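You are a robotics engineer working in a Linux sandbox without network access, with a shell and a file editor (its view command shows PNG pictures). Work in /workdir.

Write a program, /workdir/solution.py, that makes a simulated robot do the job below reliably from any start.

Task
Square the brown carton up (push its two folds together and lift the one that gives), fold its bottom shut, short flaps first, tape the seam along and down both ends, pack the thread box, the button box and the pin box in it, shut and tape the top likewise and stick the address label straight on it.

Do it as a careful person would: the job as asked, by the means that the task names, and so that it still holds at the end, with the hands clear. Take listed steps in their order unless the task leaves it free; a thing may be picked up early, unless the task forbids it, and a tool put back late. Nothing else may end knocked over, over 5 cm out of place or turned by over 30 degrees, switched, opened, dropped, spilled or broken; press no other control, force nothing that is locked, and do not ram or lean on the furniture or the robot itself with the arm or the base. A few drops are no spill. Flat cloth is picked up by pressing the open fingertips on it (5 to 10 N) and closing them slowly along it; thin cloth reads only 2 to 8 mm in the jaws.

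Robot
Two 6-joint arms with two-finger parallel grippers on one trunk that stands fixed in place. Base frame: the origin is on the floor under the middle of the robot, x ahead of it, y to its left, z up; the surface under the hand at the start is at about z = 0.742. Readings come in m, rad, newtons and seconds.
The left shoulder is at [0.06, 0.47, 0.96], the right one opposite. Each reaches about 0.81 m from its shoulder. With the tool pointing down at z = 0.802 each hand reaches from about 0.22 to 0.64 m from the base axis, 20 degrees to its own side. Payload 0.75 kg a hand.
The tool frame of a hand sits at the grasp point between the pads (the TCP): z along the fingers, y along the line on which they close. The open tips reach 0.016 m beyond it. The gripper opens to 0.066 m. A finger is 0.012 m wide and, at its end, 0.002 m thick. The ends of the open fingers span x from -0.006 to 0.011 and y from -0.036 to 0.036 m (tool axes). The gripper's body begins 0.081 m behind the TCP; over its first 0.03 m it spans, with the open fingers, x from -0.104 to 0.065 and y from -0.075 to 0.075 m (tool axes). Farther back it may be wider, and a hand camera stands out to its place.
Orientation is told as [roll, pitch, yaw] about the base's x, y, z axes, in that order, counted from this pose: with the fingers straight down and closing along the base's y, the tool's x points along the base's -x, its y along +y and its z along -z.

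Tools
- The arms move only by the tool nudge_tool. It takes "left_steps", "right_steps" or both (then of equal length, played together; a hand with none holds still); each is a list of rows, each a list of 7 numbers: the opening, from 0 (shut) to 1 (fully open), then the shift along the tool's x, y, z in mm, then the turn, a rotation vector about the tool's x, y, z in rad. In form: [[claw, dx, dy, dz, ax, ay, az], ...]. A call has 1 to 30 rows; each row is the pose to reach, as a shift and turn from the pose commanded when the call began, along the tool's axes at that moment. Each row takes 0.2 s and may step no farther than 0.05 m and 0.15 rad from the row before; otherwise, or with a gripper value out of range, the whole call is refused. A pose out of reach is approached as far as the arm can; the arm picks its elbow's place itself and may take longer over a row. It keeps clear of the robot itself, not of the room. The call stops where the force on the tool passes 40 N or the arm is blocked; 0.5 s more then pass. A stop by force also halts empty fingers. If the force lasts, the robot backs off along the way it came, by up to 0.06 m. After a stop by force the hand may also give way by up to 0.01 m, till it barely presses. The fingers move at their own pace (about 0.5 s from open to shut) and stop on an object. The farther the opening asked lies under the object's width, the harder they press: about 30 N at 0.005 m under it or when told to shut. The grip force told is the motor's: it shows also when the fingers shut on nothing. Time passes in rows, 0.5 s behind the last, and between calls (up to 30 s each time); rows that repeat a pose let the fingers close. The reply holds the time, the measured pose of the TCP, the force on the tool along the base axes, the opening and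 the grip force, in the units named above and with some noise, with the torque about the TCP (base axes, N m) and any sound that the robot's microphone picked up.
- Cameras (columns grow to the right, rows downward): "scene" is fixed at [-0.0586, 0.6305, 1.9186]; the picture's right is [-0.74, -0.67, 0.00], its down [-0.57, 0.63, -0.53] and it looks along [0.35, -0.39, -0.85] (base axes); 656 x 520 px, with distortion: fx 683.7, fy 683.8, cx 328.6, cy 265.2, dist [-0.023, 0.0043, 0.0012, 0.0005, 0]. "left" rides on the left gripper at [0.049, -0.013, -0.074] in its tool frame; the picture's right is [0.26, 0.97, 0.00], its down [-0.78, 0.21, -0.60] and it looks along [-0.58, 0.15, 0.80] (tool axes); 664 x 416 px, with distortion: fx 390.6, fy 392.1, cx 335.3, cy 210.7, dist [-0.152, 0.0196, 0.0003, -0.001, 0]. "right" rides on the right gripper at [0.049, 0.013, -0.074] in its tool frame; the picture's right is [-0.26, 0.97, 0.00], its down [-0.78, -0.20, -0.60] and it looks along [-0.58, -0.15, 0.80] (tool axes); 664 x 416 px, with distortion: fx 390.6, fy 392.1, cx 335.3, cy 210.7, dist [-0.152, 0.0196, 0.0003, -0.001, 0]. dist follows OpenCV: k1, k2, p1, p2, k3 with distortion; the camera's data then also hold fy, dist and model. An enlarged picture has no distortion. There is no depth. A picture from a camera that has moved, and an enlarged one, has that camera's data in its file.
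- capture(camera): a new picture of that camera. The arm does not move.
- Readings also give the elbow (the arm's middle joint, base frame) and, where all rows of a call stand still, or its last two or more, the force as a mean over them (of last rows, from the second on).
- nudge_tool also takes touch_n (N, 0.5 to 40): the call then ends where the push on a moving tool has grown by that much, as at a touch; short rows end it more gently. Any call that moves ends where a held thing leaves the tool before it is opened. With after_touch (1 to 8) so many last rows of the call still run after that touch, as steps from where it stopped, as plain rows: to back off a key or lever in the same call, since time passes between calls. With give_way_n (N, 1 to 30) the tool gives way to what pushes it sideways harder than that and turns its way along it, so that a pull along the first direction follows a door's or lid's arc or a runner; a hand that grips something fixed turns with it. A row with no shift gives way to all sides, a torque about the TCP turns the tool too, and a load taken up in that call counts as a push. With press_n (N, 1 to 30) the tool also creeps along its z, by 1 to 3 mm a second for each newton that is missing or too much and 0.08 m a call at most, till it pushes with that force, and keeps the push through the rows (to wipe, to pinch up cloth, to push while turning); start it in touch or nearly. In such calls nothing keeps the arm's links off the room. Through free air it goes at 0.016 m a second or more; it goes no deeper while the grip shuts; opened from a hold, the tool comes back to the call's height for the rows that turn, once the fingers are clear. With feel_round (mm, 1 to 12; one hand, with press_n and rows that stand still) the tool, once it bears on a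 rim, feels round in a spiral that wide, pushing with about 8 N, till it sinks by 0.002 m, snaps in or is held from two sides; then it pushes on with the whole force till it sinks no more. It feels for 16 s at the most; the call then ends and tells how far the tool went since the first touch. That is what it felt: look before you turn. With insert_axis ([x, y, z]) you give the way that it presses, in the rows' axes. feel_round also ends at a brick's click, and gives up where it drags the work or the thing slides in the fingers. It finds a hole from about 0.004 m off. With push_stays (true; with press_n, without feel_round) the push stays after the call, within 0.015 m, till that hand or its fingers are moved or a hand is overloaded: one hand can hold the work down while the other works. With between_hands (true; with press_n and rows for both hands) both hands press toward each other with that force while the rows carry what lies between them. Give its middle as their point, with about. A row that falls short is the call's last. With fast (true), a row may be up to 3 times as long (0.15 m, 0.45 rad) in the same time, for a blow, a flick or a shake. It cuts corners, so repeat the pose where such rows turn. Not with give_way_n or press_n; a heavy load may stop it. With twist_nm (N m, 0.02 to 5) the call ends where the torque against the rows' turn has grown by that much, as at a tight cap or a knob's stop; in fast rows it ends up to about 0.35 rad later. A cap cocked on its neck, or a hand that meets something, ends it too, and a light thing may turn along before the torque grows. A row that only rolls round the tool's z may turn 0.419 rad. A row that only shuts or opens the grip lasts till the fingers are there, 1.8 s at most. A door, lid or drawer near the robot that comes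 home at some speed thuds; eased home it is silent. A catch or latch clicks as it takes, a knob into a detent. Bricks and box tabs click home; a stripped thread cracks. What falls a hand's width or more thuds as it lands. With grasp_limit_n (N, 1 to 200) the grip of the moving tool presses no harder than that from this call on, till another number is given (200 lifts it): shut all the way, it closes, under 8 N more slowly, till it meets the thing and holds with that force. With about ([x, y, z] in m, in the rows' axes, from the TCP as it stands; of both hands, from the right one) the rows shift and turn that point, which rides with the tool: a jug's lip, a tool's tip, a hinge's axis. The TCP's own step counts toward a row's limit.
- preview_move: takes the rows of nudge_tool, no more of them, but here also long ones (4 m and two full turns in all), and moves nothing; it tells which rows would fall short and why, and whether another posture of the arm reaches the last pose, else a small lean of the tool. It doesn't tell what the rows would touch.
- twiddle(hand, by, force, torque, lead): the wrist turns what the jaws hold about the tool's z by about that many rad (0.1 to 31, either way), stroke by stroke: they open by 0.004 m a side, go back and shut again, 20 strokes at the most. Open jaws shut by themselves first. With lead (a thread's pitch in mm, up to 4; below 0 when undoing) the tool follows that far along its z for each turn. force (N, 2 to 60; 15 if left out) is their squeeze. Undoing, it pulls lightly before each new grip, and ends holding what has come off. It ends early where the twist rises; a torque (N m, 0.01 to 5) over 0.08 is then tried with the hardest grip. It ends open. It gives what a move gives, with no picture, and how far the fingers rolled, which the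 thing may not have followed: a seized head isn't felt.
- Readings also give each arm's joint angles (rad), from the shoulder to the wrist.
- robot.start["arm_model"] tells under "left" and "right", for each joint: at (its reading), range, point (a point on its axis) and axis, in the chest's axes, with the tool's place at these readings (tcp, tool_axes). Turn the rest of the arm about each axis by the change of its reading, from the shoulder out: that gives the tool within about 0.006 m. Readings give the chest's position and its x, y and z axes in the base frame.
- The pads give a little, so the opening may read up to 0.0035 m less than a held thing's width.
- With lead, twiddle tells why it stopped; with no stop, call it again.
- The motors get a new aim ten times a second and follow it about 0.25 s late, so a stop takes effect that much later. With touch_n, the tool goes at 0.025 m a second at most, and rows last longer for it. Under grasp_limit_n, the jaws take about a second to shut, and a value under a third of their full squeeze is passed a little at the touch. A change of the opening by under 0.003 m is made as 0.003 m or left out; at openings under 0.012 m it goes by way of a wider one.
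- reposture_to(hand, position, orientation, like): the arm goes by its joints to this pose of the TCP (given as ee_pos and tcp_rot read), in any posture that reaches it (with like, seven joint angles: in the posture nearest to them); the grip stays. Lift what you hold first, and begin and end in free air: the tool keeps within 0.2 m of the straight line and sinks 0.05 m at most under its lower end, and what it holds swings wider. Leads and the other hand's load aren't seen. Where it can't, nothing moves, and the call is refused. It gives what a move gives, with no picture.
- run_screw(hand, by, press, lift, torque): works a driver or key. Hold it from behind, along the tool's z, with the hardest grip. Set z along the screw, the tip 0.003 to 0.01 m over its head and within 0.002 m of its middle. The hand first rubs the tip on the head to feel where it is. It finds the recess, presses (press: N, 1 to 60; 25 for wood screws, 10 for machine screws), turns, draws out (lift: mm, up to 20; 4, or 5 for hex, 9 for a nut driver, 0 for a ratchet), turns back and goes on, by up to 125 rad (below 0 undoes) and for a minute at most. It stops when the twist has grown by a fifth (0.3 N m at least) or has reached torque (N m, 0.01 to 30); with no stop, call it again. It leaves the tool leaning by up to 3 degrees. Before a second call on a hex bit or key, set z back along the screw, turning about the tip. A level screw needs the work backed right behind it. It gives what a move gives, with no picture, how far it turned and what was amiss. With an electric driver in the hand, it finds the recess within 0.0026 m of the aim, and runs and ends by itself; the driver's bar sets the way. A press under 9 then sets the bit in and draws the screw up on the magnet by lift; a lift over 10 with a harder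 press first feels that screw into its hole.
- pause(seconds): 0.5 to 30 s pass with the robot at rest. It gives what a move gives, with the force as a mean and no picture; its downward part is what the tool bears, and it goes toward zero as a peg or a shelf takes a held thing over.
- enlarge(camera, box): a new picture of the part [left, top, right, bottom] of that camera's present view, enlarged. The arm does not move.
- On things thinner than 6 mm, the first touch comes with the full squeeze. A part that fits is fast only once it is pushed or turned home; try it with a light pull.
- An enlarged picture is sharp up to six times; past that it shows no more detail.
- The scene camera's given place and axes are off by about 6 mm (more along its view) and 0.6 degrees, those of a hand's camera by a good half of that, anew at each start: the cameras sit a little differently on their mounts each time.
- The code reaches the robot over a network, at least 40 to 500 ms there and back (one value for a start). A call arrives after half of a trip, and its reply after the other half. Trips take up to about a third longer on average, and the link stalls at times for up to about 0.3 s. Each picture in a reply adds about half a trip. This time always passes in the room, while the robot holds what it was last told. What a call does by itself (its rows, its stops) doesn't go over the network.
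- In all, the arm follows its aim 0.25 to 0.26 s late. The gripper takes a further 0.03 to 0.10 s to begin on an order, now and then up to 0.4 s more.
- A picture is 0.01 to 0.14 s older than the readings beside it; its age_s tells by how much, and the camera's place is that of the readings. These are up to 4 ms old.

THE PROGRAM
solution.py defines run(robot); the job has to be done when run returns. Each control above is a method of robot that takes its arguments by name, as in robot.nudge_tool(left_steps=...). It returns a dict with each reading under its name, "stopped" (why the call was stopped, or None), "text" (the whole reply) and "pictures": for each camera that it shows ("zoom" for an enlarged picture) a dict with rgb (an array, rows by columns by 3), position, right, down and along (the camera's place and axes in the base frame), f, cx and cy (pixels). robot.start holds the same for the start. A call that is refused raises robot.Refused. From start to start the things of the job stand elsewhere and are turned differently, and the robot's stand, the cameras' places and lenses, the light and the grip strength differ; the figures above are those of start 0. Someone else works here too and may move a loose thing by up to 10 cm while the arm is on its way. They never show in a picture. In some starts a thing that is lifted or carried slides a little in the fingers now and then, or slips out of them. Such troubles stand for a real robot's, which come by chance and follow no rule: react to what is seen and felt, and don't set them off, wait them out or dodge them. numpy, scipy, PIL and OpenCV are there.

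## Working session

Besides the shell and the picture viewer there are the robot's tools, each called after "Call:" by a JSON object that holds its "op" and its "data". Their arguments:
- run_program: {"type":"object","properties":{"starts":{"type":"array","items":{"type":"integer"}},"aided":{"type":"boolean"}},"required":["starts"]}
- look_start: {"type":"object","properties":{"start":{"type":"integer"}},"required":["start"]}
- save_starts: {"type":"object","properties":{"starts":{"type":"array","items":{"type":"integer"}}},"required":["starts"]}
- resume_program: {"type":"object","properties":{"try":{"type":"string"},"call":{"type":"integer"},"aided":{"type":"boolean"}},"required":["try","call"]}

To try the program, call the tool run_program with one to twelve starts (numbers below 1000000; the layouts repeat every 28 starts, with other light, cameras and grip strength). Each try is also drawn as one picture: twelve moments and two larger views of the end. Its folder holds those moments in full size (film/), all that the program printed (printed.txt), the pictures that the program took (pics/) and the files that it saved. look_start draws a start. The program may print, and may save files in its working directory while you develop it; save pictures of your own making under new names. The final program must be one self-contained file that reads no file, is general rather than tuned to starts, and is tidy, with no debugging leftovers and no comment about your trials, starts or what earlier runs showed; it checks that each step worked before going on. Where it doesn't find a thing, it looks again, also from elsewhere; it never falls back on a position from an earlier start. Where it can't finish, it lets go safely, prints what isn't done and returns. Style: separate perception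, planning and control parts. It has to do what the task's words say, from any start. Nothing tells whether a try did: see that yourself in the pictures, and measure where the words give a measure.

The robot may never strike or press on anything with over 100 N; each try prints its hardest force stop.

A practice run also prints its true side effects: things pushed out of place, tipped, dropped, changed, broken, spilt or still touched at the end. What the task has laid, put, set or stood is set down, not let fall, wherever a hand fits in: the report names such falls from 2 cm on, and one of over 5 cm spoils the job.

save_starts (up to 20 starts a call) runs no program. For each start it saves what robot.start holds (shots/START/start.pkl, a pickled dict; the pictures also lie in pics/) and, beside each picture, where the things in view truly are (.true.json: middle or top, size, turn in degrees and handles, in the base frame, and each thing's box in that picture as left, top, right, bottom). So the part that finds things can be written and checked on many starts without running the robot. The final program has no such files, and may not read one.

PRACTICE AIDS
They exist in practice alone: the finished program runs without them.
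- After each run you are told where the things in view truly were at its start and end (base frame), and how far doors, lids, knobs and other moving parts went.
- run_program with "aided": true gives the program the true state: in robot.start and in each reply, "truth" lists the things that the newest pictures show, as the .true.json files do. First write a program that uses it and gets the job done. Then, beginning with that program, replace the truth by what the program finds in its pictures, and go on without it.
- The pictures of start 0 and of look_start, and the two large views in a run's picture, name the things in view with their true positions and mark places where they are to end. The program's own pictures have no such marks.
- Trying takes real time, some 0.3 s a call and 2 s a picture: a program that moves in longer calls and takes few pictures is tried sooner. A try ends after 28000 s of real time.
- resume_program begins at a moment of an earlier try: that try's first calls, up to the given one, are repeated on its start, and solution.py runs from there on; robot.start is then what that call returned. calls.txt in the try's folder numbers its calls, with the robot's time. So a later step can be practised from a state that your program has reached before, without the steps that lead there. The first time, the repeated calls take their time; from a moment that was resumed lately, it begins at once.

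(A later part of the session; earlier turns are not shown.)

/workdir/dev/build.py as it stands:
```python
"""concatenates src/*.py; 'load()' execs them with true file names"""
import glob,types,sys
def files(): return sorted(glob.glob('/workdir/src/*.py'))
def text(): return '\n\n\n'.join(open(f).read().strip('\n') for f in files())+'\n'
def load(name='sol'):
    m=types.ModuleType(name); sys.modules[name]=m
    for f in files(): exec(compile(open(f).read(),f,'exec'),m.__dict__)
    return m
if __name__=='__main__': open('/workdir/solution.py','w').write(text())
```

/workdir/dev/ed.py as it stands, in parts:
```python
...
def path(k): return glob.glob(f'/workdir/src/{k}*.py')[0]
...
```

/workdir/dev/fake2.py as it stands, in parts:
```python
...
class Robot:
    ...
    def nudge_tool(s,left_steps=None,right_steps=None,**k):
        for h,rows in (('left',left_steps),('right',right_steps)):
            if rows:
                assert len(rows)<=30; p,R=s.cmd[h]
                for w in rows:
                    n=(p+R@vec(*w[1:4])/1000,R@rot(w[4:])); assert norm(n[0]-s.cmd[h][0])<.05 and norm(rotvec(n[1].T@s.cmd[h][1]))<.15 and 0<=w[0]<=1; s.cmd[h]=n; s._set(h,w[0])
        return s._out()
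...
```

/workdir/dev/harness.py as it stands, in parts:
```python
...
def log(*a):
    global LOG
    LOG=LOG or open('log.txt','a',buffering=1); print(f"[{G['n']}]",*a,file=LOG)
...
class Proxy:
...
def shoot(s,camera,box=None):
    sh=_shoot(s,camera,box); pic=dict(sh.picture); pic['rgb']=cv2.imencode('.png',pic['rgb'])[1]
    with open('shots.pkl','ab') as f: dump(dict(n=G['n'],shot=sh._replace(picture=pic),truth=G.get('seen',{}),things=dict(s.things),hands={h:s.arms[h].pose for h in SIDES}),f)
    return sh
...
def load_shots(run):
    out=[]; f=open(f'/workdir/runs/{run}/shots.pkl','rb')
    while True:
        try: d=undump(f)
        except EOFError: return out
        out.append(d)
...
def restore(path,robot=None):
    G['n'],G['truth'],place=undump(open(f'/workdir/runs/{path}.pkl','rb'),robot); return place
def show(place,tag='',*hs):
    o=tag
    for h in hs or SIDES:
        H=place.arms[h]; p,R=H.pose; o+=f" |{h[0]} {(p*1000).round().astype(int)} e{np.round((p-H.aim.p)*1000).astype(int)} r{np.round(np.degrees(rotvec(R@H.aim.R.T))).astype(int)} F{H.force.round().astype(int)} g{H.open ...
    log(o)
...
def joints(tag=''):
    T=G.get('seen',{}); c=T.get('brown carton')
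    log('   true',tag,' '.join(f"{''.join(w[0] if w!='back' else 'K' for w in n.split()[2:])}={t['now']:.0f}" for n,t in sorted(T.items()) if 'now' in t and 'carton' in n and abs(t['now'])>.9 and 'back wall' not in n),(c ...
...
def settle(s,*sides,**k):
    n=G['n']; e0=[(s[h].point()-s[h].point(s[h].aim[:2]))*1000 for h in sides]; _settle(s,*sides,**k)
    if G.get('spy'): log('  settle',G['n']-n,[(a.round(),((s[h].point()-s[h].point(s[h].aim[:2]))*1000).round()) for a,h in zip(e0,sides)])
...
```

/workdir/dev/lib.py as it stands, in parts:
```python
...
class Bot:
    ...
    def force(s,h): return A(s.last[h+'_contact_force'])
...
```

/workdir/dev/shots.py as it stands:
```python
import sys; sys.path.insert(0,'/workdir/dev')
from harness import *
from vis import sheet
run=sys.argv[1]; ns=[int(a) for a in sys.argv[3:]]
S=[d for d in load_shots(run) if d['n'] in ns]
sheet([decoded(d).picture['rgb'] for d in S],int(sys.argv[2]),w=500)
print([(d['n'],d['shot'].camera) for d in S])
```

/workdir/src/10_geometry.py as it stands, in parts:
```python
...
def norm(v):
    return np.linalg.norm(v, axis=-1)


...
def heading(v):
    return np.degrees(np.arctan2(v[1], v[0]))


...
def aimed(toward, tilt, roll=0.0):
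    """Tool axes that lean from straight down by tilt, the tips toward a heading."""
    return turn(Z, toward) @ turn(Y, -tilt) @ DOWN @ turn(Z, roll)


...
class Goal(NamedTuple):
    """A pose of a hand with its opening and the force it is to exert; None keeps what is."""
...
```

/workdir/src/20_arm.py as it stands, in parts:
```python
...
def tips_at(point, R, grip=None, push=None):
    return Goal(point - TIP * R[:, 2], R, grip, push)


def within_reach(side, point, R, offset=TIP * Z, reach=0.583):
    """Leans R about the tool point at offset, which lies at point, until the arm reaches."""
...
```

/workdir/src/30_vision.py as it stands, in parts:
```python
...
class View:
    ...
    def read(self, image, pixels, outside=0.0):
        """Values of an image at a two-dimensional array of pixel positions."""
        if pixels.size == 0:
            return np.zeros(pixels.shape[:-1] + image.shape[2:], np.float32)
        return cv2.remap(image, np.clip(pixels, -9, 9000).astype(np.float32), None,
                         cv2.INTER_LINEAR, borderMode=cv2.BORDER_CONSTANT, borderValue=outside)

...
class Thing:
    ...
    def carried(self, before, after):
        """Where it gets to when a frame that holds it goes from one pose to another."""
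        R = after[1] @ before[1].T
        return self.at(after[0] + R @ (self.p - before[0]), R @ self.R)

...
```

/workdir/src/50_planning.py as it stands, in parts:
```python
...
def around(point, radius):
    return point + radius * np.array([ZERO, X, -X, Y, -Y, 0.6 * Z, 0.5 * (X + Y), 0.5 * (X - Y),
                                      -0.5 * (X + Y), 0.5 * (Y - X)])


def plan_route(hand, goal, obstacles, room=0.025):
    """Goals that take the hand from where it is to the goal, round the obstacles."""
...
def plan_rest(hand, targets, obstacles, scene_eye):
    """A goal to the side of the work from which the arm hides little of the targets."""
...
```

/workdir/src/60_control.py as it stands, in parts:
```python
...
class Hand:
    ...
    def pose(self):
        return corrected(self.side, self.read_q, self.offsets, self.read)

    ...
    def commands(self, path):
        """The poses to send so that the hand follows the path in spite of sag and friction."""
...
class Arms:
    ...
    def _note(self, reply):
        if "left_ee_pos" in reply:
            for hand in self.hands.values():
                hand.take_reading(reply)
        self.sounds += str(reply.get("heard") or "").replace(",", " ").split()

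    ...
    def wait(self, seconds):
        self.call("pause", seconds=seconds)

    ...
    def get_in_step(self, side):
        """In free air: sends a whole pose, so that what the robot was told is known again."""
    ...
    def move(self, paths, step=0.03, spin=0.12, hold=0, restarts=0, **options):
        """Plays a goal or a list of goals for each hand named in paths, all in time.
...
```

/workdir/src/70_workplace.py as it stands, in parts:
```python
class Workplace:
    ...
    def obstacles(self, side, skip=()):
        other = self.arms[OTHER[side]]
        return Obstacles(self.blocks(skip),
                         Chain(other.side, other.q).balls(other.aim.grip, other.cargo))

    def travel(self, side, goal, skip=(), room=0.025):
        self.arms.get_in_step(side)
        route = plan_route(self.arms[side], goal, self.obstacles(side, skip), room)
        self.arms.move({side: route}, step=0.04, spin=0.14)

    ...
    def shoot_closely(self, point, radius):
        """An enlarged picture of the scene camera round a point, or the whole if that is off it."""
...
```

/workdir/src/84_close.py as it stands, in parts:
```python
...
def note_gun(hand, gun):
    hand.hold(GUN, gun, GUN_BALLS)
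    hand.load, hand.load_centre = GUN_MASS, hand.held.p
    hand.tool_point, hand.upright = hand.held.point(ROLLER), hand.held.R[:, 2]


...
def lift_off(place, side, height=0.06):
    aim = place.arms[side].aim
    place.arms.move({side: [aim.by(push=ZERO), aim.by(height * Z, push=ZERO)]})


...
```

```bash
cd /workdir; cat > solution.py <<'E'
import sys; sys.path.insert(0,'/workdir/dev')
from harness import *
def run(robot):
    r=Proxy(robot); place=restore('080_start8/4',r); G['n']=274
    place.arms._note(robot.start); show(place)
    H=place.arms[LEFT]; log(H.pose[0], H.opening)
    def look():
        place.shoot_closely(vec(.47,-.05,.9),.2); joints(); place.shoot('left'); show(place)
    look()
    R=H.read[1]
    for d in (vec(0,0,.03),vec(0,0,.04),vec(0,.03,.03)):
        s=R.T@d*1000
        r.nudge_tool(left_steps=[[0,*(s*k/4),0,0,0] for k in (1,2,3,4,4)]); place.arms._note(G['last']); look()
E
cat src/20_arm.py | head -0; cat src/60_control.py
```

```text
# ======================================================================================
# Control
# ======================================================================================

class Stopped(Trouble):
    """The robot ended a move early."""


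class Hand:
    """What is known of one arm. Poses are true ones, save sent and read, which are the robot's."""

    def __init__(self, side):
        self.side = side
        self.offsets = np.zeros(6)
        self.read_q = self.read = self.opening = self.force = None
        self.aim = Goal(grip=1.0, push=ZERO)
        self.sent, self.in_step = None, False
        self.rubbing, self.bias = np.zeros(6), np.zeros(6)
        self.let_go()

    def let_go(self):
        self.load, self.load_centre = 0.0, ZERO
        self.holding = self.held = self.cargo = self.tool_point = self.upright = None

    def hold(self, name, thing, balls):
        """Notes where the held thing is now; the balls cover it in its own frame."""
        self.holding, self.held = name, thing.carried(self.pose, HOME)
        self.cargo = cargo_of(self.held, balls)

    def take_reading(self, reply):
        signs = vec(-1, 1, 1, -1, 1, -1) if self.side == LEFT else 1
        self.read_q = np.delete(reply[self.side + "_joint angles"], 2) * signs
        R = Rotation.from_euler("xyz", reply[self.side + "_tcp_rot"]).as_matrix() @ DOWN
        self.read = (np.array(reply[self.side + "_ee_pos"], float), R)
        self.opening = reply[self.side + "_grip_width"]
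        self.force = np.array(reply[self.side + "_contact_force"], float)

    @property
    def q(self):
        return self.read_q + self.offsets

    @property
    def pose(self):
        return corrected(self.side, self.read_q, self.offsets, self.read)

    @property
    def aimed_q(self):
        q = nearest_form(posture(self.side, self.aim.p, self.aim.R), self.q)
        return self.q if np.isnan(q).any() else q

    @property
    def tips(self):
        p, R = self.pose
        return p + TIP * R[:, 2]

    def point(self, pose=None):
        p, R = pose or self.pose
        return p if self.tool_point is None else p + R @ self.tool_point

    def distance(self, goal):
        p, R = self.pose
        return norm(goal.p - p) + 0.1 * norm(rotvec(goal.R.T @ R))

    def nearest(self, commands):
        return int(np.argmin([self.distance(command.goal) for command in commands]))

    def commands(self, path):
        """The poses to send so that the hand follows the path in spite of sag and friction."""
        p, R, pushes = (np.array([getattr(goal, key) for goal in path])
                        for key in ("p", "R", "push"))
        start = self.aimed_q
        q = joint_path(self.side, p, R, start)
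        if joint_room(q).min() < 0:
            raise Trouble(f"the {self.side} hand cannot reach {p[joint_room(q).argmin()].round(3)}")
        chain = Chain(self.side, q)
        point = self.point((chain.p, chain.R))
        travel = np.diff(q, axis=0, prepend=start[None])
        if self.tool_point is None:
            gain = np.diff(pushes, axis=0, prepend=self.aim.push[None])
            travel += chain.torques(point, gain) / JOINT_STIFFNESS
        rubbing = [self.rubbing]
        for step in travel:
            rubbing.append(np.clip(rubbing[-1] + step / 0.003, -1, 1))
        torques = chain.torques(point, pushes) - chain.weight_torques(self.load, self.load_centre)
        sag = torques / JOINT_STIFFNESS
        lag = (JOINT_FRICTION + JOINT_DRAG * np.abs(sag)) * rubbing[1:]
        sent = Chain(self.side, q - self.offsets + self.bias + sag + lag)
        return [Command(*entry) for entry in zip(sent.p, sent.R, path, rubbing[1:])]


class Command(NamedTuple):
    p: np.ndarray
    R: np.ndarray
    goal: Goal
    rubbing: np.ndarray


def steps_between(a, b, step, spin):
    return int(np.ceil(max(norm(b.p - a.p) / step, norm(rotvec(a.R.T @ b.R)) / spin) - 1e-6))


class Arms:
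    """Moves the two hands along paths."""

    def __init__(self, robot):
        self.robot = robot
        self.hands = {side: Hand(side) for side in SIDES}
        self.sounds = []
        self._note(robot.start)
        for hand in self.hands.values():
            hand.sent = hand.read
            hand.aim = Goal(*hand.pose, 1.0, ZERO)

    def __getitem__(self, side):
        return self.hands[side]

    def _note(self, reply):
        if "left_ee_pos" in reply:
            for hand in self.hands.values():
                hand.take_reading(reply)
        self.sounds += str(reply.get("heard") or "").replace(",", " ").split()

    def call(self, tool, **arguments):
        try:
            reply = getattr(self.robot, tool)(**arguments)
        except self.robot.Refused as refusal:
            raise Trouble(f"{tool} was refused: {refusal}") from None
        self._note(reply)
        return reply

    def wait(self, seconds):
        self.call("pause", seconds=seconds)

    def calibrate(self, side, offsets):
        hand = self[side]
        p, R = corrected(side, hand.aimed_q - hand.offsets, offsets - hand.offsets, hand.aim[:2])
        hand.aim, hand.offsets = hand.aim._replace(p=p, R=R), offsets

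    def get_in_step(self, side):
        """In free air: sends a whole pose, so that what the robot was told is known again."""
        hand = self[side]
        if hand.in_step:
            return
        p, R = hand.read[0] + 0.015 * Z, hand.read[1]
        try:
            self.call("reposture_to", hand=side, position=p.tolist(),
                      orientation=Rotation.from_matrix(R @ DOWN).as_euler("xyz").tolist())
        except Trouble:
            return
        hand.sent, hand.in_step, hand.bias = (p, R), True, np.zeros(6)
        hand.aim = Goal(*hand.pose, hand.aim.grip, ZERO)

    def move(self, paths, step=0.03, spin=0.12, hold=0, restarts=0, **options):
        """Plays a goal or a list of goals for each hand named in paths, all in time.

        After a stop it goes on from where the hands are, so many times as restarts allows.
        """
        paths = self._fill(paths, step, spin, hold)
        rows = self._limit({side: self[side].commands(path) for side, path in paths.items()})
        count = len(next(iter(rows.values())))
        turning = max(sum(norm(rotvec(a.R.T @ b.R)) for a, b in zip(row, row[1:]))
                      for row in rows.values())
        size = int(np.ceil(count / np.ceil(count / (30 if turning < 2.5 else 18))))
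        for first in range(0, count, size):
            part = {side: row[first:first + size] for side, row in rows.items()}
            try:
                self._send(part, options)
            except Stopped:
                if not restarts:
                    raise
                done = first + max(self[side].nearest(row) for side, row in part.items())
                self.move({side: [command.goal for command in row[done:]] for side, row in rows.items()},
                          step, spin, 0, restarts - 1, **options)
                return

    def _fill(self, paths, step, spin, hold):
        filled = {side: [self[side].aim] for side in paths}
        for goals in zip(*([path] if isinstance(path, Goal) else path for path in paths.values())):
            ends = [(path[-1], Goal(*(old if new is None else new
                                      for old, new in zip(path[-1], goal))))
                    for path, goal in zip(filled.values(), goals)]
            count = max(max(steps_between(a, b, step, spin), int(np.ceil(
                norm(b.push - a.push) / 4 - 1e-6)), 1) for a, b in ends)
            for path, (a, b) in zip(filled.values(), ends):
                path += [between(a, b, share)._replace(push=a.push + share * (b.push - a.push))
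                         for share in np.arange(1, count + 1) / count]
        return {side: path[1:] + path[-1:] * hold for side, path in filled.items()}

    def _limit(self, rows):
        """Splits the steps that the robot would refuse as too long."""
        limited = {side: [Goal(*self[side].sent)] for side in rows}
        for commands in zip(*rows.values()):
            ends = [(row[-1], command) for row, command in zip(limited.values(), commands)]
            count = max(1, *(steps_between(a, b, 0.049, 0.148) for a, b in ends))
            for row, (a, b) in zip(limited.values(), ends):
                row += [between(a, b, share) for share in np.arange(1, count + 1) / count]
        return {side: row[1:] for side, row in limited.items()}

    def _send(self, rows, options):
        steps = {}
        for side, row in rows.items():
            p, R = self[side].sent
            steps[side + "_steps"] = [
                np.r_[c.goal.grip, 1000 * R.T @ (c.p - p), rotvec(R.T @ c.R)].tolist() for c in row]
        reply = self.call("nudge_tool", **steps, **options)
        short = "out of reach" in reply["text"]
        for side, row in rows.items():
            hand, last = self[side], row[-1]
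            if reply["stopped"] or short:
                last, hand.in_step = row[hand.nearest(row)], False
            hand.sent, hand.aim, hand.rubbing = last[:2], last.goal, last.rubbing
        if "commanded pose is now the measured" in reply["text"]:
            for hand in self.hands.values():
                hand.sent, hand.aim = hand.read, Goal(*hand.pose, hand.aim.grip, ZERO)
        for hand in (self[side] for side in rows):
            if hand.distance(hand.aim) > 0.07:
                short, hand.in_step = True, False
        if reply["stopped"] or short:
            raise Stopped(reply["stopped"] or "a hand could not follow its path")

    def shift(self, side, by, **options):
        self.move({side: Goal(self[side].aim.p + by)}, **options)

    def grip(self, side, opening, hold=3, **options):
        self.move({side: Goal(grip=opening)}, hold=hold, **options)

    def settle(self, *sides, tolerance=0.001):
        """In free air: works off what the hands still lack of their aims."""
        for _ in range(3):
            paths = {}
            for hand in (self[side] for side in sides):
                if norm(hand.point() - hand.point(hand.aim[:2])) > tolerance:
                    error = hand.aimed_q - hand.q
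                    error[np.abs(error) < 0.001] = 0
                    rubbing = np.where(error != 0, np.sign(error), hand.rubbing)
                    hand.bias = np.clip(
                        hand.bias + error * np.where(rubbing * hand.rubbing > 0, 1, 0.5), -0.06, 0.06)
                    hand.rubbing, paths[hand.side] = rubbing, hand.aim
            if not paths:
                return
            self.move(paths)

    def level(self, side, height):
        """Works a hand to a height in small steps."""
        for _ in range(6):
            lack = height - self[side].pose[0][2]
            if abs(lack) > 0.0005:
                self.shift(side, np.clip(0.7 * lack, -0.002, 0.002) * Z)

    def feel(self, side, direction, distance=0.03, step=0.003):
        """Steps in a direction until the hand stays behind; returns where, or None."""
        hand, least = self[side], np.inf
        for _ in range(int(distance / step) + 1):
            self.shift(side, step * direction)
            lag = (hand.aim.p - hand.pose[0]) @ direction
            if lag - least > 0.9 * step:
                return hand.pose[0]
            least = min(lag, least + 0.0005)
        return None
```

Call:
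{"op": "resume_program", "data": {"try": "080_start8", "call": 274, "aided": true}}

```text
start 8: the program ran to its end; ended at 565 s after 11 calls; force stops 0; side effects: pc gun is still touched; picture: runs/081_start8/film.png
truly, at the start (base frame, m): brown carton middle [0.499, 0.094, 0.744], turned -96.0 degrees; thread box middle [0.404, 0.344, 0.757], turned 79.0 degrees; brown carton inside top [0.457, 0.098, 0.815], turned -96.0 degrees; button box middle [0.617, 0.381, 0.756], turned 168.0 degrees; pin box middle [0.558, 0.3, 0.753], turned -179.0 degrees; address label middle [0.406, -0.274, 0.815], turned -83.0 degrees; brown carton back bottom flap middle [0.401, -0.036, 0.753], turned to 0.0 degrees (shut 90.0, open 0.0); brown carton back wall middle [0.484, -0.045, 0.753], turned to 178.0 degrees (shut 90.0, open 0.0); brown carton left bottom flap middle [0.422, 0.132, 0.75], turned to 0.0 degrees (shut 90.0, open 0.0); brown carton front bottom flap middle [0.415, 0.103, 0.744], turned to 0.0 degrees (shut 90.0, open 0.0); label feeder middle [0.439, -0.27, 0.777], turned -83.0 degrees; brown carton left wall middle [0.502, 0.124, 0.75], turned to 2.0 degrees (shut 90.0, open 0.0); brown carton back top flap middle [0.567, -0.054, 0.753], turned to 0.0 degrees (shut 90.0, open 0.0); brown carton left top flap middle [0.581, 0.115, 0.75], turned to 0.0 degrees (shut 90.0, open 0.0)
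truly, at the end (base frame, m): thread box middle [0.424, 0.536, 0.757], turned 19.0 degrees; brown carton inside top [0.474, -0.069, 0.903], turned -34.0 degrees; button box middle [0.617, 0.381, 0.756], turned 168.0 degrees; pin box middle [0.571, 0.488, 0.753], turned -179.0 degrees; blue tape gun middle [0.341, 0.017, 1.095], turned -38.0 degrees; brown carton back bottom flap middle [0.495, -0.039, 0.909], turned to 90.3 degrees (shut 90.0, open 0.0); brown carton back wall middle [0.515, -0.01, 0.861], turned to 90.5 degrees (shut 90.0, open 0.0); brown carton left bottom flap middle [0.419, -0.032, 0.905], turned to 90.0 degrees (shut 90.0, open 0.0); brown carton front bottom flap middle [0.453, -0.098, 0.909], turned to 90.3 degrees (shut 90.0, open 0.0); brown carton left wall middle [0.39, -0.011, 0.861], turned to 89.5 degrees (shut 90.0, open 0.0); brown carton back top flap middle [0.515, -0.01, 0.777], turned to 1.4 degrees (shut 90.0, open 0.0); brown carton left top flap middle [0.39, -0.011, 0.781], turned to -0.0 degrees (shut 90.0, open 0.0); label feeder middle [0.439, -0.27, 0.777], turned -83.0 degrees; carton leaflet middle [0.87, 0.136, 0.873], turned -103.0 degrees
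truly, parts that move: brown carton back bottom flap turns from 90 (shut) to 0 (open) degrees: 0 at the start, 0 to 90.3 on the way, 90.3 at the end; brown carton back wall turns from 90 (shut) to 0 (open) degrees: 178 at the start, 45 to 178 on the way, 90.5 at the end; brown carton left bottom flap turns from 90 (shut) to 0 (open) degrees: 0 at the start, -6.7 to 144.5 on the way, 90 at the end; brown carton front bottom flap turns from 90 (shut) to 0 (open) degrees: 0 at the start, 0 to 90.3 on the way, 90.3 at the end; brown carton left wall turns from 90 (shut) to 0 (open) degrees: 2 at the start, 2 to 135 on the way, 89.5 at the end; brown carton back top flap turns from 90 (shut) to 0 (open) degrees: 0 at the start, -1.1 to 2 on the way, 1.4 at the end; brown carton left top flap turns from 90 (shut) to 0 (open) degrees: 0 at the start, 0 to 0 on the way, -0 at the end; brown carton front top flap turns from 90 (shut) to 0 (open) degrees: 0 at the start, 0 to 6.2 on the way, 0.4 at the end
```

```bash
cd /workdir; cat runs/081_start8/log.txt | cut -c1-220; grep -n "def plan_route" -A75 src/50_planning.py; grep -n "def plan_rest" -A28 src/50_planning.py
```

```text
[274]  |l [506 -16 923] e[ 109  -63 -174] r[-23 -14   3] F[ 0  0 15] g0 |r [ 314   51 1132] e[-87 225  47] r[ -70 -100   82] F[  1   3 -10] g22
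[274] [ 0.5057 -0.016   0.9225] 0.0
[275]    true  Kbf=90 Ktf=1 fbf=90 lbf=90 lw=90 ([0.433, -0.129, 0.861], -34.0, 90)
[276]  |l [506 -16 923] e[ 109  -63 -174] r[-23 -14   3] F[ 0  0 15] g0 |r [ 314   51 1132] e[-87 225  47] r[ -70 -100   82] F[  1   3 -10] g22
[278]    true  Kbf=90 Ktf=1 fbf=90 lbf=90 lw=90 ([0.433, -0.128, 0.861], -34.0, 90)
[279]  |l [503 -11 924] e[ 106  -58 -173] r[-21 -13   3] F[-14  11   0] g0 |r [ 314   51 1133] e[-87 225  48] r[ -70 -100   82] F[  0   5 -10] g22
[281]    true  Kbf=90 Ktf=1 fbf=90 lbf=90 lw=90 ([0.433, -0.128, 0.861], -34.0, 90)
[282]  |l [503 -12 955] e[ 106  -59 -142] r[-20 -13   2] F[-7  5 -4] g0 |r [ 314   51 1134] e[-87 225  49] r[ -70 -100   82] F[ 2  5 -8] g22
[284]    true  Kbf=90 Ktf=1 fbf=90 lbf=90 lw=90 ([0.433, -0.128, 0.861], -34.0, 90)
[285]  |l [506  16 981] e[ 109  -31 -116] r[-20 -12   2] F[ 13 -11   0] g0 |r [ 314   50 1135] e[-87 225  50] r[ -70 -100   82] F[ 2  5 -8] g22
65:def plan_route(hand, goal, obstacles, room=0.025):
66-    """Goals that take the hand from where it is to the goal, round the obstacles."""
67-    side, start = hand.side, hand.aimed_q
68-    end = posture(side, goal.p, goal.R)
69-    if joint_room(end) < 0:
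70-        raise Trouble(f"the {side} hand cannot reach {goal.p.round(3)}")
71-    grip = hand.aim.grip if goal.grip is None else goal.grip
72-
73-    def gaps(q):
74-        return obstacles.gap(*Chain(side, q).balls(max(grip, hand.aim.grip), hand.cargo))
75-
76-    at_start, at_end = gaps(np.array([start, end])) - 0.002
77-
78-    def free(a, b):
79-        q = np.linspace(a, b, int(joint_distance(a, b) / 0.012) + 2)
80-        need = np.minimum(at_start + 0.15 * joint_distance(q, start),
81-                          at_end + 0.15 * joint_distance(q, end))
82-        if hand.upright is not None and (Chain(side, q).R @ hand.upright)[:, 2].min() < -0.25:
83-            return False
84-        return (gaps(q) >= np.minimum(need, room)).all()
85-
86-    corners = [start, end] if free(start, end) else search_way(start, end, free)
87-    if corners is None:
88-        raise Trouble(f"the {side} hand finds no free way to {goal.p.round(3)}")
89-    q = np.vstack([np.linspace(a, b, int(max(joint_distance(a, b) / 0.03,
90-                                             np.abs(a - b).max() / 0.12)) + 2)[1:]
91-                   for a, b in zip(corners, corners[1:])])
92-    chain = Chain(side, q)
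93-    return [Goal(p, R, grip, ZERO) for p, R in zip(chain.p, chain.R)]
94-
95-
96-def search_way(start, end, free):
97-    """Grows a tree from either end until they meet, then cuts the corners of the way."""
98-    random = np.random.default_rng(0)
99-    low, high = JOINT_LOW + 0.08, JOINT_HIGH - 0.06
100-    low[2], low[4] = 0.3, 0.2
101-    trees = [[[start]], [[end]]]
102-    for attempt in range(2500):
103-        mine, theirs = trees[attempt % 2], trees[1 - attempt % 2]
104-        q = start + (end - start) * random.random()
105-        q = np.clip(q + random.normal(size=6) * (0.06 + attempt / 4000) / JOINT_WEIGHT, low, high)
106-        branch = mine[joint_distance(np.array([b[-1] for b in mine]), q).argmin()]
107-        q = branch[-1] + (q - branch[-1]) * min(1, 0.12 / joint_distance(q, branch[-1]))
108-        if not free(branch[-1], q):
109-            continue
110-        mine.append(branch + [q])
111-        facing = theirs[joint_distance(np.array([b[-1] for b in theirs]), q).argmin()]
112-        if free(q, facing[-1]):
113-            way = (mine[-1] + facing[::-1])[::-1 if attempt % 2 else 1]
114-            break
115-    else:
116-        return None
117-    for attempt in range(40):
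118-        i, j = np.sort(random.integers(0, len(way) - 1, 2))
119-        a = way[i] + (way[i + 1] - way[i]) * random.random() * (attempt % 2)
120-        b = way[j + 1] + (way[j] - way[j + 1]) * random.random() * (attempt % 2)
121-        if i < j and free(a, b):
122-            way = way[:i + 1] + [a, b] * (attempt % 2) + way[j + 1:]
123-    return way
124-
125-
126-def easy(q):
127-    """Whether postures are well within the joints' limits and away from a straight wrist."""
128-    return (joint_room(q) > 0.12) & (q[..., 2] > 0.4) & (q[..., 4] > 0.3)
129-
130-
131-def camera_postures(hand, targets, directions, distances, obstacles, random):
132-    """Free postures in which the hand's camera sees a target over the fingertips."""
133-    x = unit(np.cross(directions, random.normal(size=directions.shape)))
134-    camera = np.stack([x, np.cross(directions, x), directions], -1) @ turn(X, -5)
135-    R = camera @ CAMERA_AXES[hand.side].T
136-    eyes = targets - distances[:, None] * directions
137-    q = posture(hand.side, eyes - R @ CAMERA_PLACE[hand.side], R)
138-    usable = np.flatnonzero(easy(q))
139-    usable = usable[obstacles.gap(*Chain(hand.side, q[usable]).balls(1.0, hand.cargo)) > 0.03]
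140-    if not len(usable):
163:def plan_rest(hand, targets, obstacles, scene_eye):
164-    """A goal to the side of the work from which the arm hides little of the targets."""
165-    sign = 1 if hand.side == LEFT else -1
166-    poses = [(SHOULDER[hand.side] + out * bearing(sign * angle) + up * Z, aimed(sign * angle, tilt))
167-             for angle in (0, 15, 30, 45, 60) for out, up, tilt in ((0.24, 0.04, 10), (0.33, 0.1, 30))]
168-    q = posture(hand.side, *map(np.array, zip(*poses)))
169-    chain = Chain(hand.side, q)
170-    cost = (blocked_share(scene_eye, targets, chain.silhouette(1.0)) + 0.02 * np.abs(q[:, 0])
171-            + 9 * ~easy(q) + 9 * (obstacles.gap(*chain.balls(1.0, hand.cargo)) < 0.03))
172-    return posture_goal(hand.side, q[cost.argmin()])
173-
174-
175-def plan_calibration(hand, mat, obstacles, count, seed):
176-    """Goals from which the camera sees the mat in postures that tell the arm's errors apart."""
177-    random = np.random.default_rng(seed)
178-    directions = unit(random.normal(size=(1200, 3)) * vec(0.45, 0.45, 0) - Z)
179-    targets = mat.p + random.normal(size=directions.shape) * vec(0.02, 0.03, 0)
180-    q = camera_postures(hand, targets, directions, random.uniform(0.27, 0.4, len(targets)),
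181-                        obstacles, random)[0]
182-    chain = Chain(hand.side, q)
183-    levers = np.stack([chain.torques(mat.p, force) for force in LEVEL], 1)
184-    turns = np.stack([chain.torques(mat.p + a, b) - chain.torques(mat.p, b)
185-                      for a, b in ((X, Y), (Y, Z), (Z, X))], 1)
186-    mount = np.concatenate([chain.R, np.zeros_like(chain.R)], 1)
187-    shift = np.broadcast_to(np.eye(6)[:, [0, 1, 3]], mount.shape)
188-    slopes = np.concatenate([np.concatenate([levers, 0.2 * turns], 1), 0.2 * mount, shift], 2)
189-    gains = np.swapaxes(slopes, 1, 2) @ slopes
190-    known, chosen = 1e-3 * np.eye(12), []
191-    for _ in range(count):
```

```bash
cd /workdir; cat > solution.py <<'E'
import sys; sys.path.insert(0,'/workdir/dev')
from harness import *
def run(robot):
    r=Proxy(robot); place=restore('080_start8/4',r); G['n']=274
    place.arms._note(robot.start)
    place.things=[d for d in load_shots('080_start8') if d['n']==253][0]['things']
    H=place.arms[LEFT]; H.aim=Goal(*H.pose,0.0,-16*Z); H.sent=H.commands([H.aim])[0][:2]; H.in_step=True
    K=place.arms[RIGHT]; K.aim=Goal(*K.pose,0.0,ZERO); note_gun(K,HANGING_GUN.carried(HOME,K.pose))
    def look():
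        place.shoot_closely(H.pose[0],.25); joints(); show(place,'',LEFT)
    lift_off(place,LEFT); look()
    goal=plan_rest(H,around(place.things[CARTON].top,.15),place.obstacles(LEFT),place.scene_eye)
    route=plan_route(H,goal,place.obstacles(LEFT))
    log(len(route),[g.p.round(3) for g in route[:8]])
    for k in range(0,12,3):
        place.arms.move({LEFT:route[k:k+3]},step=.04,spin=.14); look()
E
```

```text
(no output)
```

Call:
{"op": "resume_program", "data": {"try": "080_start8", "call": 274, "aided": true}}

```text
start 8: the program ran to its end; ended at 567 s after 10 calls; force stops 0; side effects: pc carton back bottom is still touched; pc gun is still touched; picture: runs/082_start8/film.png
truly, at the start (base frame, m): brown carton middle [0.499, 0.094, 0.744], turned -96.0 degrees; thread box middle [0.404, 0.344, 0.757], turned 79.0 degrees; brown carton inside top [0.457, 0.098, 0.815], turned -96.0 degrees; button box middle [0.617, 0.381, 0.756], turned 168.0 degrees; pin box middle [0.558, 0.3, 0.753], turned -179.0 degrees; address label middle [0.406, -0.274, 0.815], turned -83.0 degrees; brown carton back bottom flap middle [0.401, -0.036, 0.753], turned to 0.0 degrees (shut 90.0, open 0.0); brown carton back wall middle [0.484, -0.045, 0.753], turned to 178.0 degrees (shut 90.0, open 0.0); brown carton left bottom flap middle [0.422, 0.132, 0.75], turned to 0.0 degrees (shut 90.0, open 0.0); brown carton front bottom flap middle [0.415, 0.103, 0.744], turned to 0.0 degrees (shut 90.0, open 0.0); label feeder middle [0.439, -0.27, 0.777], turned -83.0 degrees; brown carton left wall middle [0.502, 0.124, 0.75], turned to 2.0 degrees (shut 90.0, open 0.0); brown carton back top flap middle [0.567, -0.054, 0.753], turned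 to 0.0 degrees (shut 90.0, open 0.0); brown carton left top flap middle [0.581, 0.115, 0.75], turned to 0.0 degrees (shut 90.0, open 0.0)
truly, at the end (base frame, m): brown carton middle [0.508, 0.148, 0.892], turned -18.0 degrees; thread box middle [0.424, 0.536, 0.757], turned 19.0 degrees; button box middle [0.617, 0.381, 0.756], turned 168.0 degrees; pin box middle [0.571, 0.488, 0.753], turned -179.0 degrees; address label middle [0.406, -0.274, 0.815], turned -83.0 degrees; brown carton back bottom flap middle [0.536, 0.206, 0.991], turned to 90.3 degrees (shut 90.0, open 0.0); brown carton back wall middle [0.552, 0.26, 0.971], turned to 90.5 degrees (shut 90.0, open 0.0); blue tape gun middle [0.341, 0.017, 1.095], turned -37.0 degrees; brown carton left bottom flap middle [0.463, 0.2, 0.974], turned to 90.0 degrees (shut 90.0, open 0.0); brown carton front bottom flap middle [0.514, 0.15, 0.952], turned to 90.3 degrees (shut 90.0, open 0.0); brown carton left wall middle [0.434, 0.235, 0.94], turned to 89.5 degrees (shut 90.0, open 0.0); brown carton back top flap middle [0.561, 0.305, 0.901], turned to 0.7 degrees (shut 90.0, open 0.0); brown carton left top flap middle [0.442, 0.279, 0.873], turned to -0.0 degrees (shut 90.0, open 0.0); brown carton right top flap middle [0.635, 0.216, 0.857], turned to 0.0 degrees (shut 90.0, open 0.0); brown carton front top flap middle [0.517, 0.194, 0.823], turned to 0.8 degrees (shut 90.0, open 0.0); carton leaflet middle [0.87, 0.136, 0.873], turned -103.0 degrees
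truly, parts that move: brown carton back bottom flap turns from 90 (shut) to 0 (open) degrees: 0 at the start, 0 to 90.3 on the way, 90.3 at the end; brown carton back wall turns from 90 (shut) to 0 (open) degrees: 178 at the start, 90.5 to 178 on the way, 90.5 at the end; brown carton left bottom flap turns from 90 (shut) to 0 (open) degrees: 0 at the start, 0 to 90.1 on the way, 90 at the end; brown carton front bottom flap turns from 90 (shut) to 0 (open) degrees: 0 at the start, 0 to 90.3 on the way, 90.3 at the end; brown carton left wall turns from 90 (shut) to 0 (open) degrees: 2 at the start, 2 to 89.5 on the way, 89.5 at the end; brown carton back top flap turns from 90 (shut) to 0 (open) degrees: 0 at the start, 0 to 1.1 on the way, 0.7 at the end; brown carton left top flap turns from 90 (shut) to 0 (open) degrees: 0 at the start, 0 to 0 on the way, -0 at the end; brown carton front top flap turns from 90 (shut) to 0 (open) degrees: 0.8 at the start, 0.8 to 0.8 on the way, 0.8 at the end
```

```bash
cd /workdir; cat runs/082_start8/log.txt | cut -c1-320
```

```text
[276]    true  Kbf=90 fbf=90 lbf=90 lw=90 
[276]  |l [505 -15 968] e[ -1   1 -15] r[1 1 0] F[ 5 -4 -6] g0
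[276] 34 [array([0.514, 0.003, 0.988]), array([0.521, 0.022, 0.993]), array([0.527, 0.041, 0.998]), array([0.532, 0.06 , 1.002]), array([0.536, 0.08 , 1.007]), array([0.539, 0.1  , 1.011]), array([0.542, 0.12 , 1.015]), array([0.543, 0.14 , 1.018])]
[278]    true  Kbf=90 fbf=90 lbf=90 lw=90 ([0.478, -0.046, 0.878], -31.0, 68)
[278]  |l [530  46 984] e[  3   5 -13] r[1 1 0] F[ 18 -11  -2] g0
[280]    true  Kbf=90 fbf=90 lbf=90 lw=90 ([0.499, 0.018, 0.886], -27.0, 65)
[280]  |l [543 106 999] e[  3   6 -12] r[1 1 0] F[18 -9 -1] g0
[282]    true  Kbf=90 fbf=90 lbf=90 lw=90 ([0.509, 0.082, 0.891], -22.0, 61)
[282]  |l [ 546  165 1011] e[  3   4 -11] r[0 1 0] F[16 -7  0] g0
[284]    true  Kbf=90 fbf=90 lbf=90 lw=90 ([0.508, 0.148, 0.892], -18.0, 57)
[284]  |l [ 540  224 1018] e[  3   4 -12] r[1 1 0] F[15 -5 -1] g0
```

```bash
cd /workdir; python3 dev/shots.py 082_start8 3 276 278 282; python3 dev/shots.py 081_start8 3 275 278 281 284 >/dev/null; cp view/a.png view/b.png;  python3 dev/shots.py 082_start8 3 276 278 282; python3 - <<'E'
import cv2,numpy as np
a=cv2.imread('/workdir/view/a.png'); b=cv2.imread('/workdir/view/b.png'); h=a.shape[0]
cv2.imwrite('/workdir/view/a.png',np.vstack([b[:h],a]))
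E
```

```text
[(276, 'scene'), (278, 'scene'), (282, 'scene')]
[(276, 'scene'), (278, 'scene'), (282, 'scene')]
```

View /workdir/view/a.png

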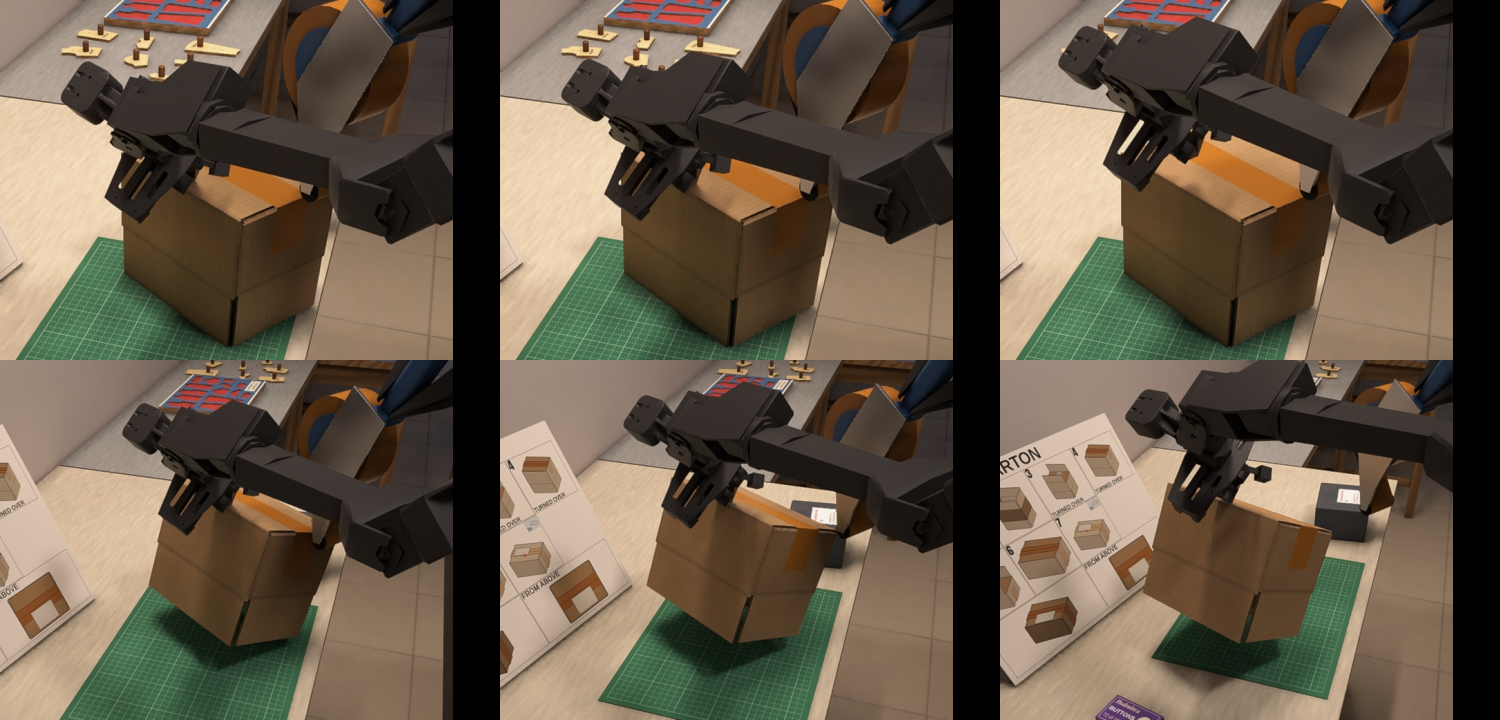

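```bash
cd /workdir; cat > solution.py <<'E'
import sys; sys.path.insert(0,'/workdir/dev')
from harness import *
def run(robot):
    r=Proxy(robot); place=restore('080_start8/4',r); G['n']=274; arms=place.arms
    arms._note(robot.start)
    place.things=[d for d in load_shots('080_start8') if d['n']==253][0]['things']
    H=arms[LEFT]; H.aim=Goal(*H.pose,0.0,-16*Z); H.sent=H.commands([H.aim])[0][:2]; H.in_step=True
    K=arms[RIGHT]; K.aim=Goal(*K.pose,0.0,ZERO); note_gun(K,HANGING_GUN.carried(HOME,K.pose)); K.sent=K.commands([K.aim])[0][:2]; K.in_step=True
    c=place.things[CARTON]
    def stuck():
        place.shoot_closely(c.centre,.2); T=G['seen']; t=T.get('brown carton back wall'); return t['centre'][2]>.866, t['centre']
    def lift(kind):
        a=H.aim; z=a.R[:,2]
        if kind=='up': arms.move({LEFT:[a.by(push=ZERO),a.by(.045*Z,push=ZERO)]})
        if kind=='back': arms.move({LEFT:[a.by(push=ZERO),a.by(-.012*z,push=ZERO),a.by(-.012*z+.035*Z,push=ZERO)]},step=.006)
        if kind=='slide': arms.move({LEFT:[a.by(push=-5*Z),a.by(-.01*z*vec(1,1,0)/norm(z[:2]),push=-2*Z),a.by(-.014*z*vec(1,1,0)/norm(z[:2]),push=ZERO),a.by(-.012*z+.035*Z,push=ZERO)]},step=.004)
        if kind=='open': arms.move({LEFT:[a.by(push=ZERO),a.by(push=ZERO,grip=.3),a.by(push=ZERO,grip=.3),a.by(push=ZERO,grip=.3),a.by(.045*Z,push=ZERO,grip=.3)]})
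        s=stuck(); return s
    def free(goal):
        for kind in ('back','slide','open','slide','open'):
            arms.move({LEFT:[goal.by(.01*Z),goal.by(push=-3*Z)]},step=.01); s=lift(kind); log('    unstick',kind,s)
            if not s[0]: return True
    g0=H.aim._replace(push=ZERO)
    s=lift('back'); log('first back',s)
    if s[0] and not free(g0): return
    arms.move({RIGHT:K.aim.by(.06*Z-.03*Y)})
    point=c.top+.055*c.v+.003*Z
    for roll_,tilt,grip in ((-90,40,0),(180,40,0),(180,35,.5)):
        R=within_reach(LEFT,point+.05*Z,aimed(heading(-c.v)+30,tilt,roll_)); goal=tips_at(point,R,grip,ZERO)
        try: place.travel(LEFT,goal.by(.05*Z))
        except Trouble as e: log(e); continue
        for F in (8,12,16,20,25):
            arms.move({LEFT:goal.by(.04*Z)}); arms.settle(LEFT)
            arms.move({LEFT:[goal.by(.02*Z),goal.by(push=-5*Z),goal.by(push=-F*Z)]},step=.01,hold=5)
            arms.wait(3); z=(H.tips-c.top)@c.R*1000; f=H.force.round()
            s=lift('up'); log(roll_,grip,F,z.round(1),f,s)
            if s[0] and not free(goal): return
E
```

```text
(no output)
```

Call:
{"op": "resume_program", "data": {"try": "080_start8", "call": 274, "aided": true}}

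```text
start 8: the program ran to its end; ended at 585 s after 17 calls; force stops 0; side effects: pc carton back bottom is still touched; pc gun is still touched; pc carton does not stay where it was left; picture: runs/083_start8/film.png
truly, at the start (base frame, m): brown carton middle [0.499, 0.094, 0.744], turned -96.0 degrees; thread box middle [0.404, 0.344, 0.757], turned 79.0 degrees; brown carton inside top [0.457, 0.098, 0.815], turned -96.0 degrees; button box middle [0.617, 0.381, 0.756], turned 168.0 degrees; pin box middle [0.558, 0.3, 0.753], turned -179.0 degrees; address label middle [0.406, -0.274, 0.815], turned -83.0 degrees; brown carton back bottom flap middle [0.401, -0.036, 0.753], turned to 0.0 degrees (shut 90.0, open 0.0); brown carton back wall middle [0.484, -0.045, 0.753], turned to 178.0 degrees (shut 90.0, open 0.0); brown carton left bottom flap middle [0.422, 0.132, 0.75], turned to 0.0 degrees (shut 90.0, open 0.0); brown carton front bottom flap middle [0.415, 0.103, 0.744], turned to 0.0 degrees (shut 90.0, open 0.0); label feeder middle [0.439, -0.27, 0.777], turned -83.0 degrees; brown carton left wall middle [0.502, 0.124, 0.75], turned to 2.0 degrees (shut 90.0, open 0.0); brown carton back top flap middle [0.567, -0.054, 0.753], turned to 0.0 degrees (shut 90.0, open 0.0); brown carton left top flap middle [0.581, 0.115, 0.75], turned to 0.0 degrees (shut 90.0, open 0.0)
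truly, at the end (base frame, m): thread box middle [0.424, 0.536, 0.757], turned 19.0 degrees; brown carton inside top [0.476, -0.058, 0.92], turned -36.0 degrees; button box middle [0.617, 0.381, 0.756], turned 168.0 degrees; pin box middle [0.571, 0.488, 0.753], turned -179.0 degrees; brown carton back bottom flap middle [0.499, -0.03, 0.93], turned to 90.3 degrees (shut 90.0, open 0.0); brown carton back wall middle [0.517, 0.006, 0.886], turned to 90.5 degrees (shut 90.0, open 0.0); blue tape gun middle [0.341, 0.016, 1.101], turned -36.0 degrees; brown carton left bottom flap middle [0.423, -0.02, 0.932], turned to 90.0 degrees (shut 90.0, open 0.0); brown carton front bottom flap middle [0.455, -0.088, 0.923], turned to 90.2 degrees (shut 90.0, open 0.0); brown carton left wall middle [0.393, 0.008, 0.893], turned to 89.5 degrees (shut 90.0, open 0.0); brown carton back top flap middle [0.513, 0.02, 0.803], turned to -0.2 degrees (shut 90.0, open 0.0); brown carton left top flap middle [0.388, 0.021, 0.814], turned to -0.0 degrees (shut 90.0, open 0.0); carton leaflet middle [0.87, 0.136, 0.873], turned -103.0 degrees
truly, parts that move: brown carton back bottom flap turns from 90 (shut) to 0 (open) degrees: 0 at the start, 0 to 90.3 on the way, 90.3 at the end; brown carton back wall turns from 90 (shut) to 0 (open) degrees: 178 at the start, 90.5 to 178 on the way, 90.5 at the end; brown carton left bottom flap turns from 90 (shut) to 0 (open) degrees: 0 at the start, 0 to 90.1 on the way, 90 at the end; brown carton front bottom flap turns from 90 (shut) to 0 (open) degrees: 0 at the start, 0 to 90.3 on the way, 90.2 at the end; brown carton left wall turns from 90 (shut) to 0 (open) degrees: 2 at the start, 2 to 89.5 on the way, 89.5 at the end; brown carton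 back top flap turns from 90 (shut) to 0 (open) degrees: 0 at the start, -2.3 to 1.1 on the way, -0.2 at the end; brown carton left top flap turns from 90 (shut) to 0 (open) degrees: 0 at the start, 0 to 0 on the way, -0 at the end
```

```bash
cd /workdir; cat runs/083_start8/log.txt | cut -c1-220
```

```text
[276] first back (True, [0.525, 0.013, 0.898])
[279]     unstick back (True, [0.525, 0.014, 0.898])
[282]     unstick slide (True, [0.524, 0.013, 0.898])
[285]     unstick open (True, [0.517, 0.007, 0.887])
[288]     unstick slide (True, [0.524, 0.012, 0.898])
[291]     unstick open (True, [0.517, 0.006, 0.885])
```

```bash
cd /workdir; python3 - <<'E'
s=open('solution.py').read()
s=s.replace("""    s=lift('back'); log('first back',s)
    if s[0] and not free(g0): return
""","""    def raw():
        R=H.read[1]; sp,sR=H.sent
        for d in (.03,.04):
            s=R.T@Z*d*1000; r.nudge_tool(left_steps=[[H.aim.grip,*(s*k/4),0,0,0] for k in (1,2,3,4,4)]); arms._note(G['last']); arms.wait(1)
        H.in_step=False; H.aim=Goal(*H.pose,H.aim.grip,ZERO); s=stuck()
        if not s[0]: arms.get_in_step(LEFT)
        else: H.sent=(sp+.07*Z,sR)
        return s
    s=raw(); log('first raw',s)
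    if s[0]: return
""").replace("""        for kind in ('back','slide','open','slide','open'):
            arms.move({LEFT:[goal.by(.01*Z),goal.by(push=-3*Z)]},step=.01); s=lift(kind); log('    unstick',kind,s)
""","""        for kind in (10,14,16,20):
            arms.move({LEFT:[goal.by(.01*Z),goal.by(push=-kind*Z)]},step=.01); s=raw(); log('    unstick',kind,s)
""").replace("for roll_,tilt,grip in ((-90,40,0),(180,40,0),(180,35,.5)):","for roll_,tilt,grip in ((180,40,0),(180,35,.5),(-90,40,0)):")
open('solution.py','w').write(s)
E
```

```text
(no output)
```

Call:
{"op": "resume_program", "data": {"try": "080_start8", "call": 274, "aided": true}}

```text
start 8: the program ran to its end; ended at 751 s after 127 calls; force stops 0; side effects: pc gun is still touched; picture: runs/084_start8/film.png
truly, at the start (base frame, m): brown carton middle [0.499, 0.094, 0.744], turned -96.0 degrees; thread box middle [0.404, 0.344, 0.757], turned 79.0 degrees; brown carton inside top [0.457, 0.098, 0.815], turned -96.0 degrees; button box middle [0.617, 0.381, 0.756], turned 168.0 degrees; pin box middle [0.558, 0.3, 0.753], turned -179.0 degrees; address label middle [0.406, -0.274, 0.815], turned -83.0 degrees; brown carton back bottom flap middle [0.401, -0.036, 0.753], turned to 0.0 degrees (shut 90.0, open 0.0); brown carton back wall middle [0.484, -0.045, 0.753], turned to 178.0 degrees (shut 90.0, open 0.0); brown carton left bottom flap middle [0.422, 0.132, 0.75], turned to 0.0 degrees (shut 90.0, open 0.0); brown carton front bottom flap middle [0.415, 0.103, 0.744], turned to 0.0 degrees (shut 90.0, open 0.0); label feeder middle [0.439, -0.27, 0.777], turned -83.0 degrees; brown carton left wall middle [0.502, 0.124, 0.75], turned to 2.0 degrees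 (shut 90.0, open 0.0); brown carton back top flap middle [0.567, -0.054, 0.753], turned to 0.0 degrees (shut 90.0, open 0.0); brown carton left top flap middle [0.581, 0.115, 0.75], turned to 0.0 degrees (shut 90.0, open 0.0)
truly, at the end (base frame, m): brown carton middle [0.437, -0.133, 0.861], turned -35.0 degrees; thread box middle [0.424, 0.536, 0.757], turned 19.0 degrees; brown carton inside top [0.479, -0.075, 0.903], turned -35.0 degrees; button box middle [0.617, 0.381, 0.756], turned 168.0 degrees; pin box middle [0.571, 0.488, 0.753], turned -179.0 degrees; address label middle [0.406, -0.274, 0.815], turned -83.0 degrees; brown carton back bottom flap middle [0.501, -0.046, 0.909], turned to 90.3 degrees (shut 90.0, open 0.0); blue tape gun middle [0.344, -0.013, 1.174], turned -30.0 degrees; brown carton left bottom flap middle [0.425, -0.037, 0.905], turned to 90.0 degrees (shut 90.0, open 0.0); brown carton back wall middle [0.521, -0.017, 0.861], turned to 90.5 degrees (shut 90.0, open 0.0); brown carton front bottom flap middle [0.458, -0.104, 0.909], turned to 90.1 degrees (shut 90.0, open 0.0); brown carton left wall middle [0.396, -0.016, 0.861], turned to 89.5 degrees (shut 90.0, open 0.0); brown carton back top flap middle [0.521, -0.017, 0.777], turned to -0.0 degrees (shut 90.0, open 0.0); brown carton left top flap middle [0.396, -0.016, 0.781], turned to -0.0 degrees (shut 90.0, open 0.0); label feeder middle [0.439, -0.27, 0.777], turned -83.0 degrees; carton leaflet middle [0.87, 0.136, 0.873], turned -103.0 degrees
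truly, parts that move: brown carton back bottom flap turns from 90 (shut) to 0 (open) degrees: 0 at the start, 0 to 90.3 on the way, 90.3 at the end; brown carton back wall turns from 90 (shut) to 0 (open) degrees: 178 at the start, 90.5 to 178 on the way, 90.5 at the end; brown carton left bottom flap turns from 90 (shut) to 0 (open) degrees: 0 at the start, 0 to 90.1 on the way, 90 at the end; brown carton front bottom flap turns from 90 (shut) to 0 (open) degrees: 0 at the start, 0 to 90.3 on the way, 90.1 at the end; brown carton left wall turns from 90 (shut) to 0 (open) degrees: 2 at the start, 2 to 89.5 on the way, 89.5 at the end; brown carton back top flap turns from 90 (shut) to 0 (open) degrees: 0 at the start, -0.6 to 1.4 on the way, -0 at the end; brown carton left top flap turns from 90 (shut) to 0 (open) degrees: 0 at the start, 0 to 0 on the way, -0 at the end
```

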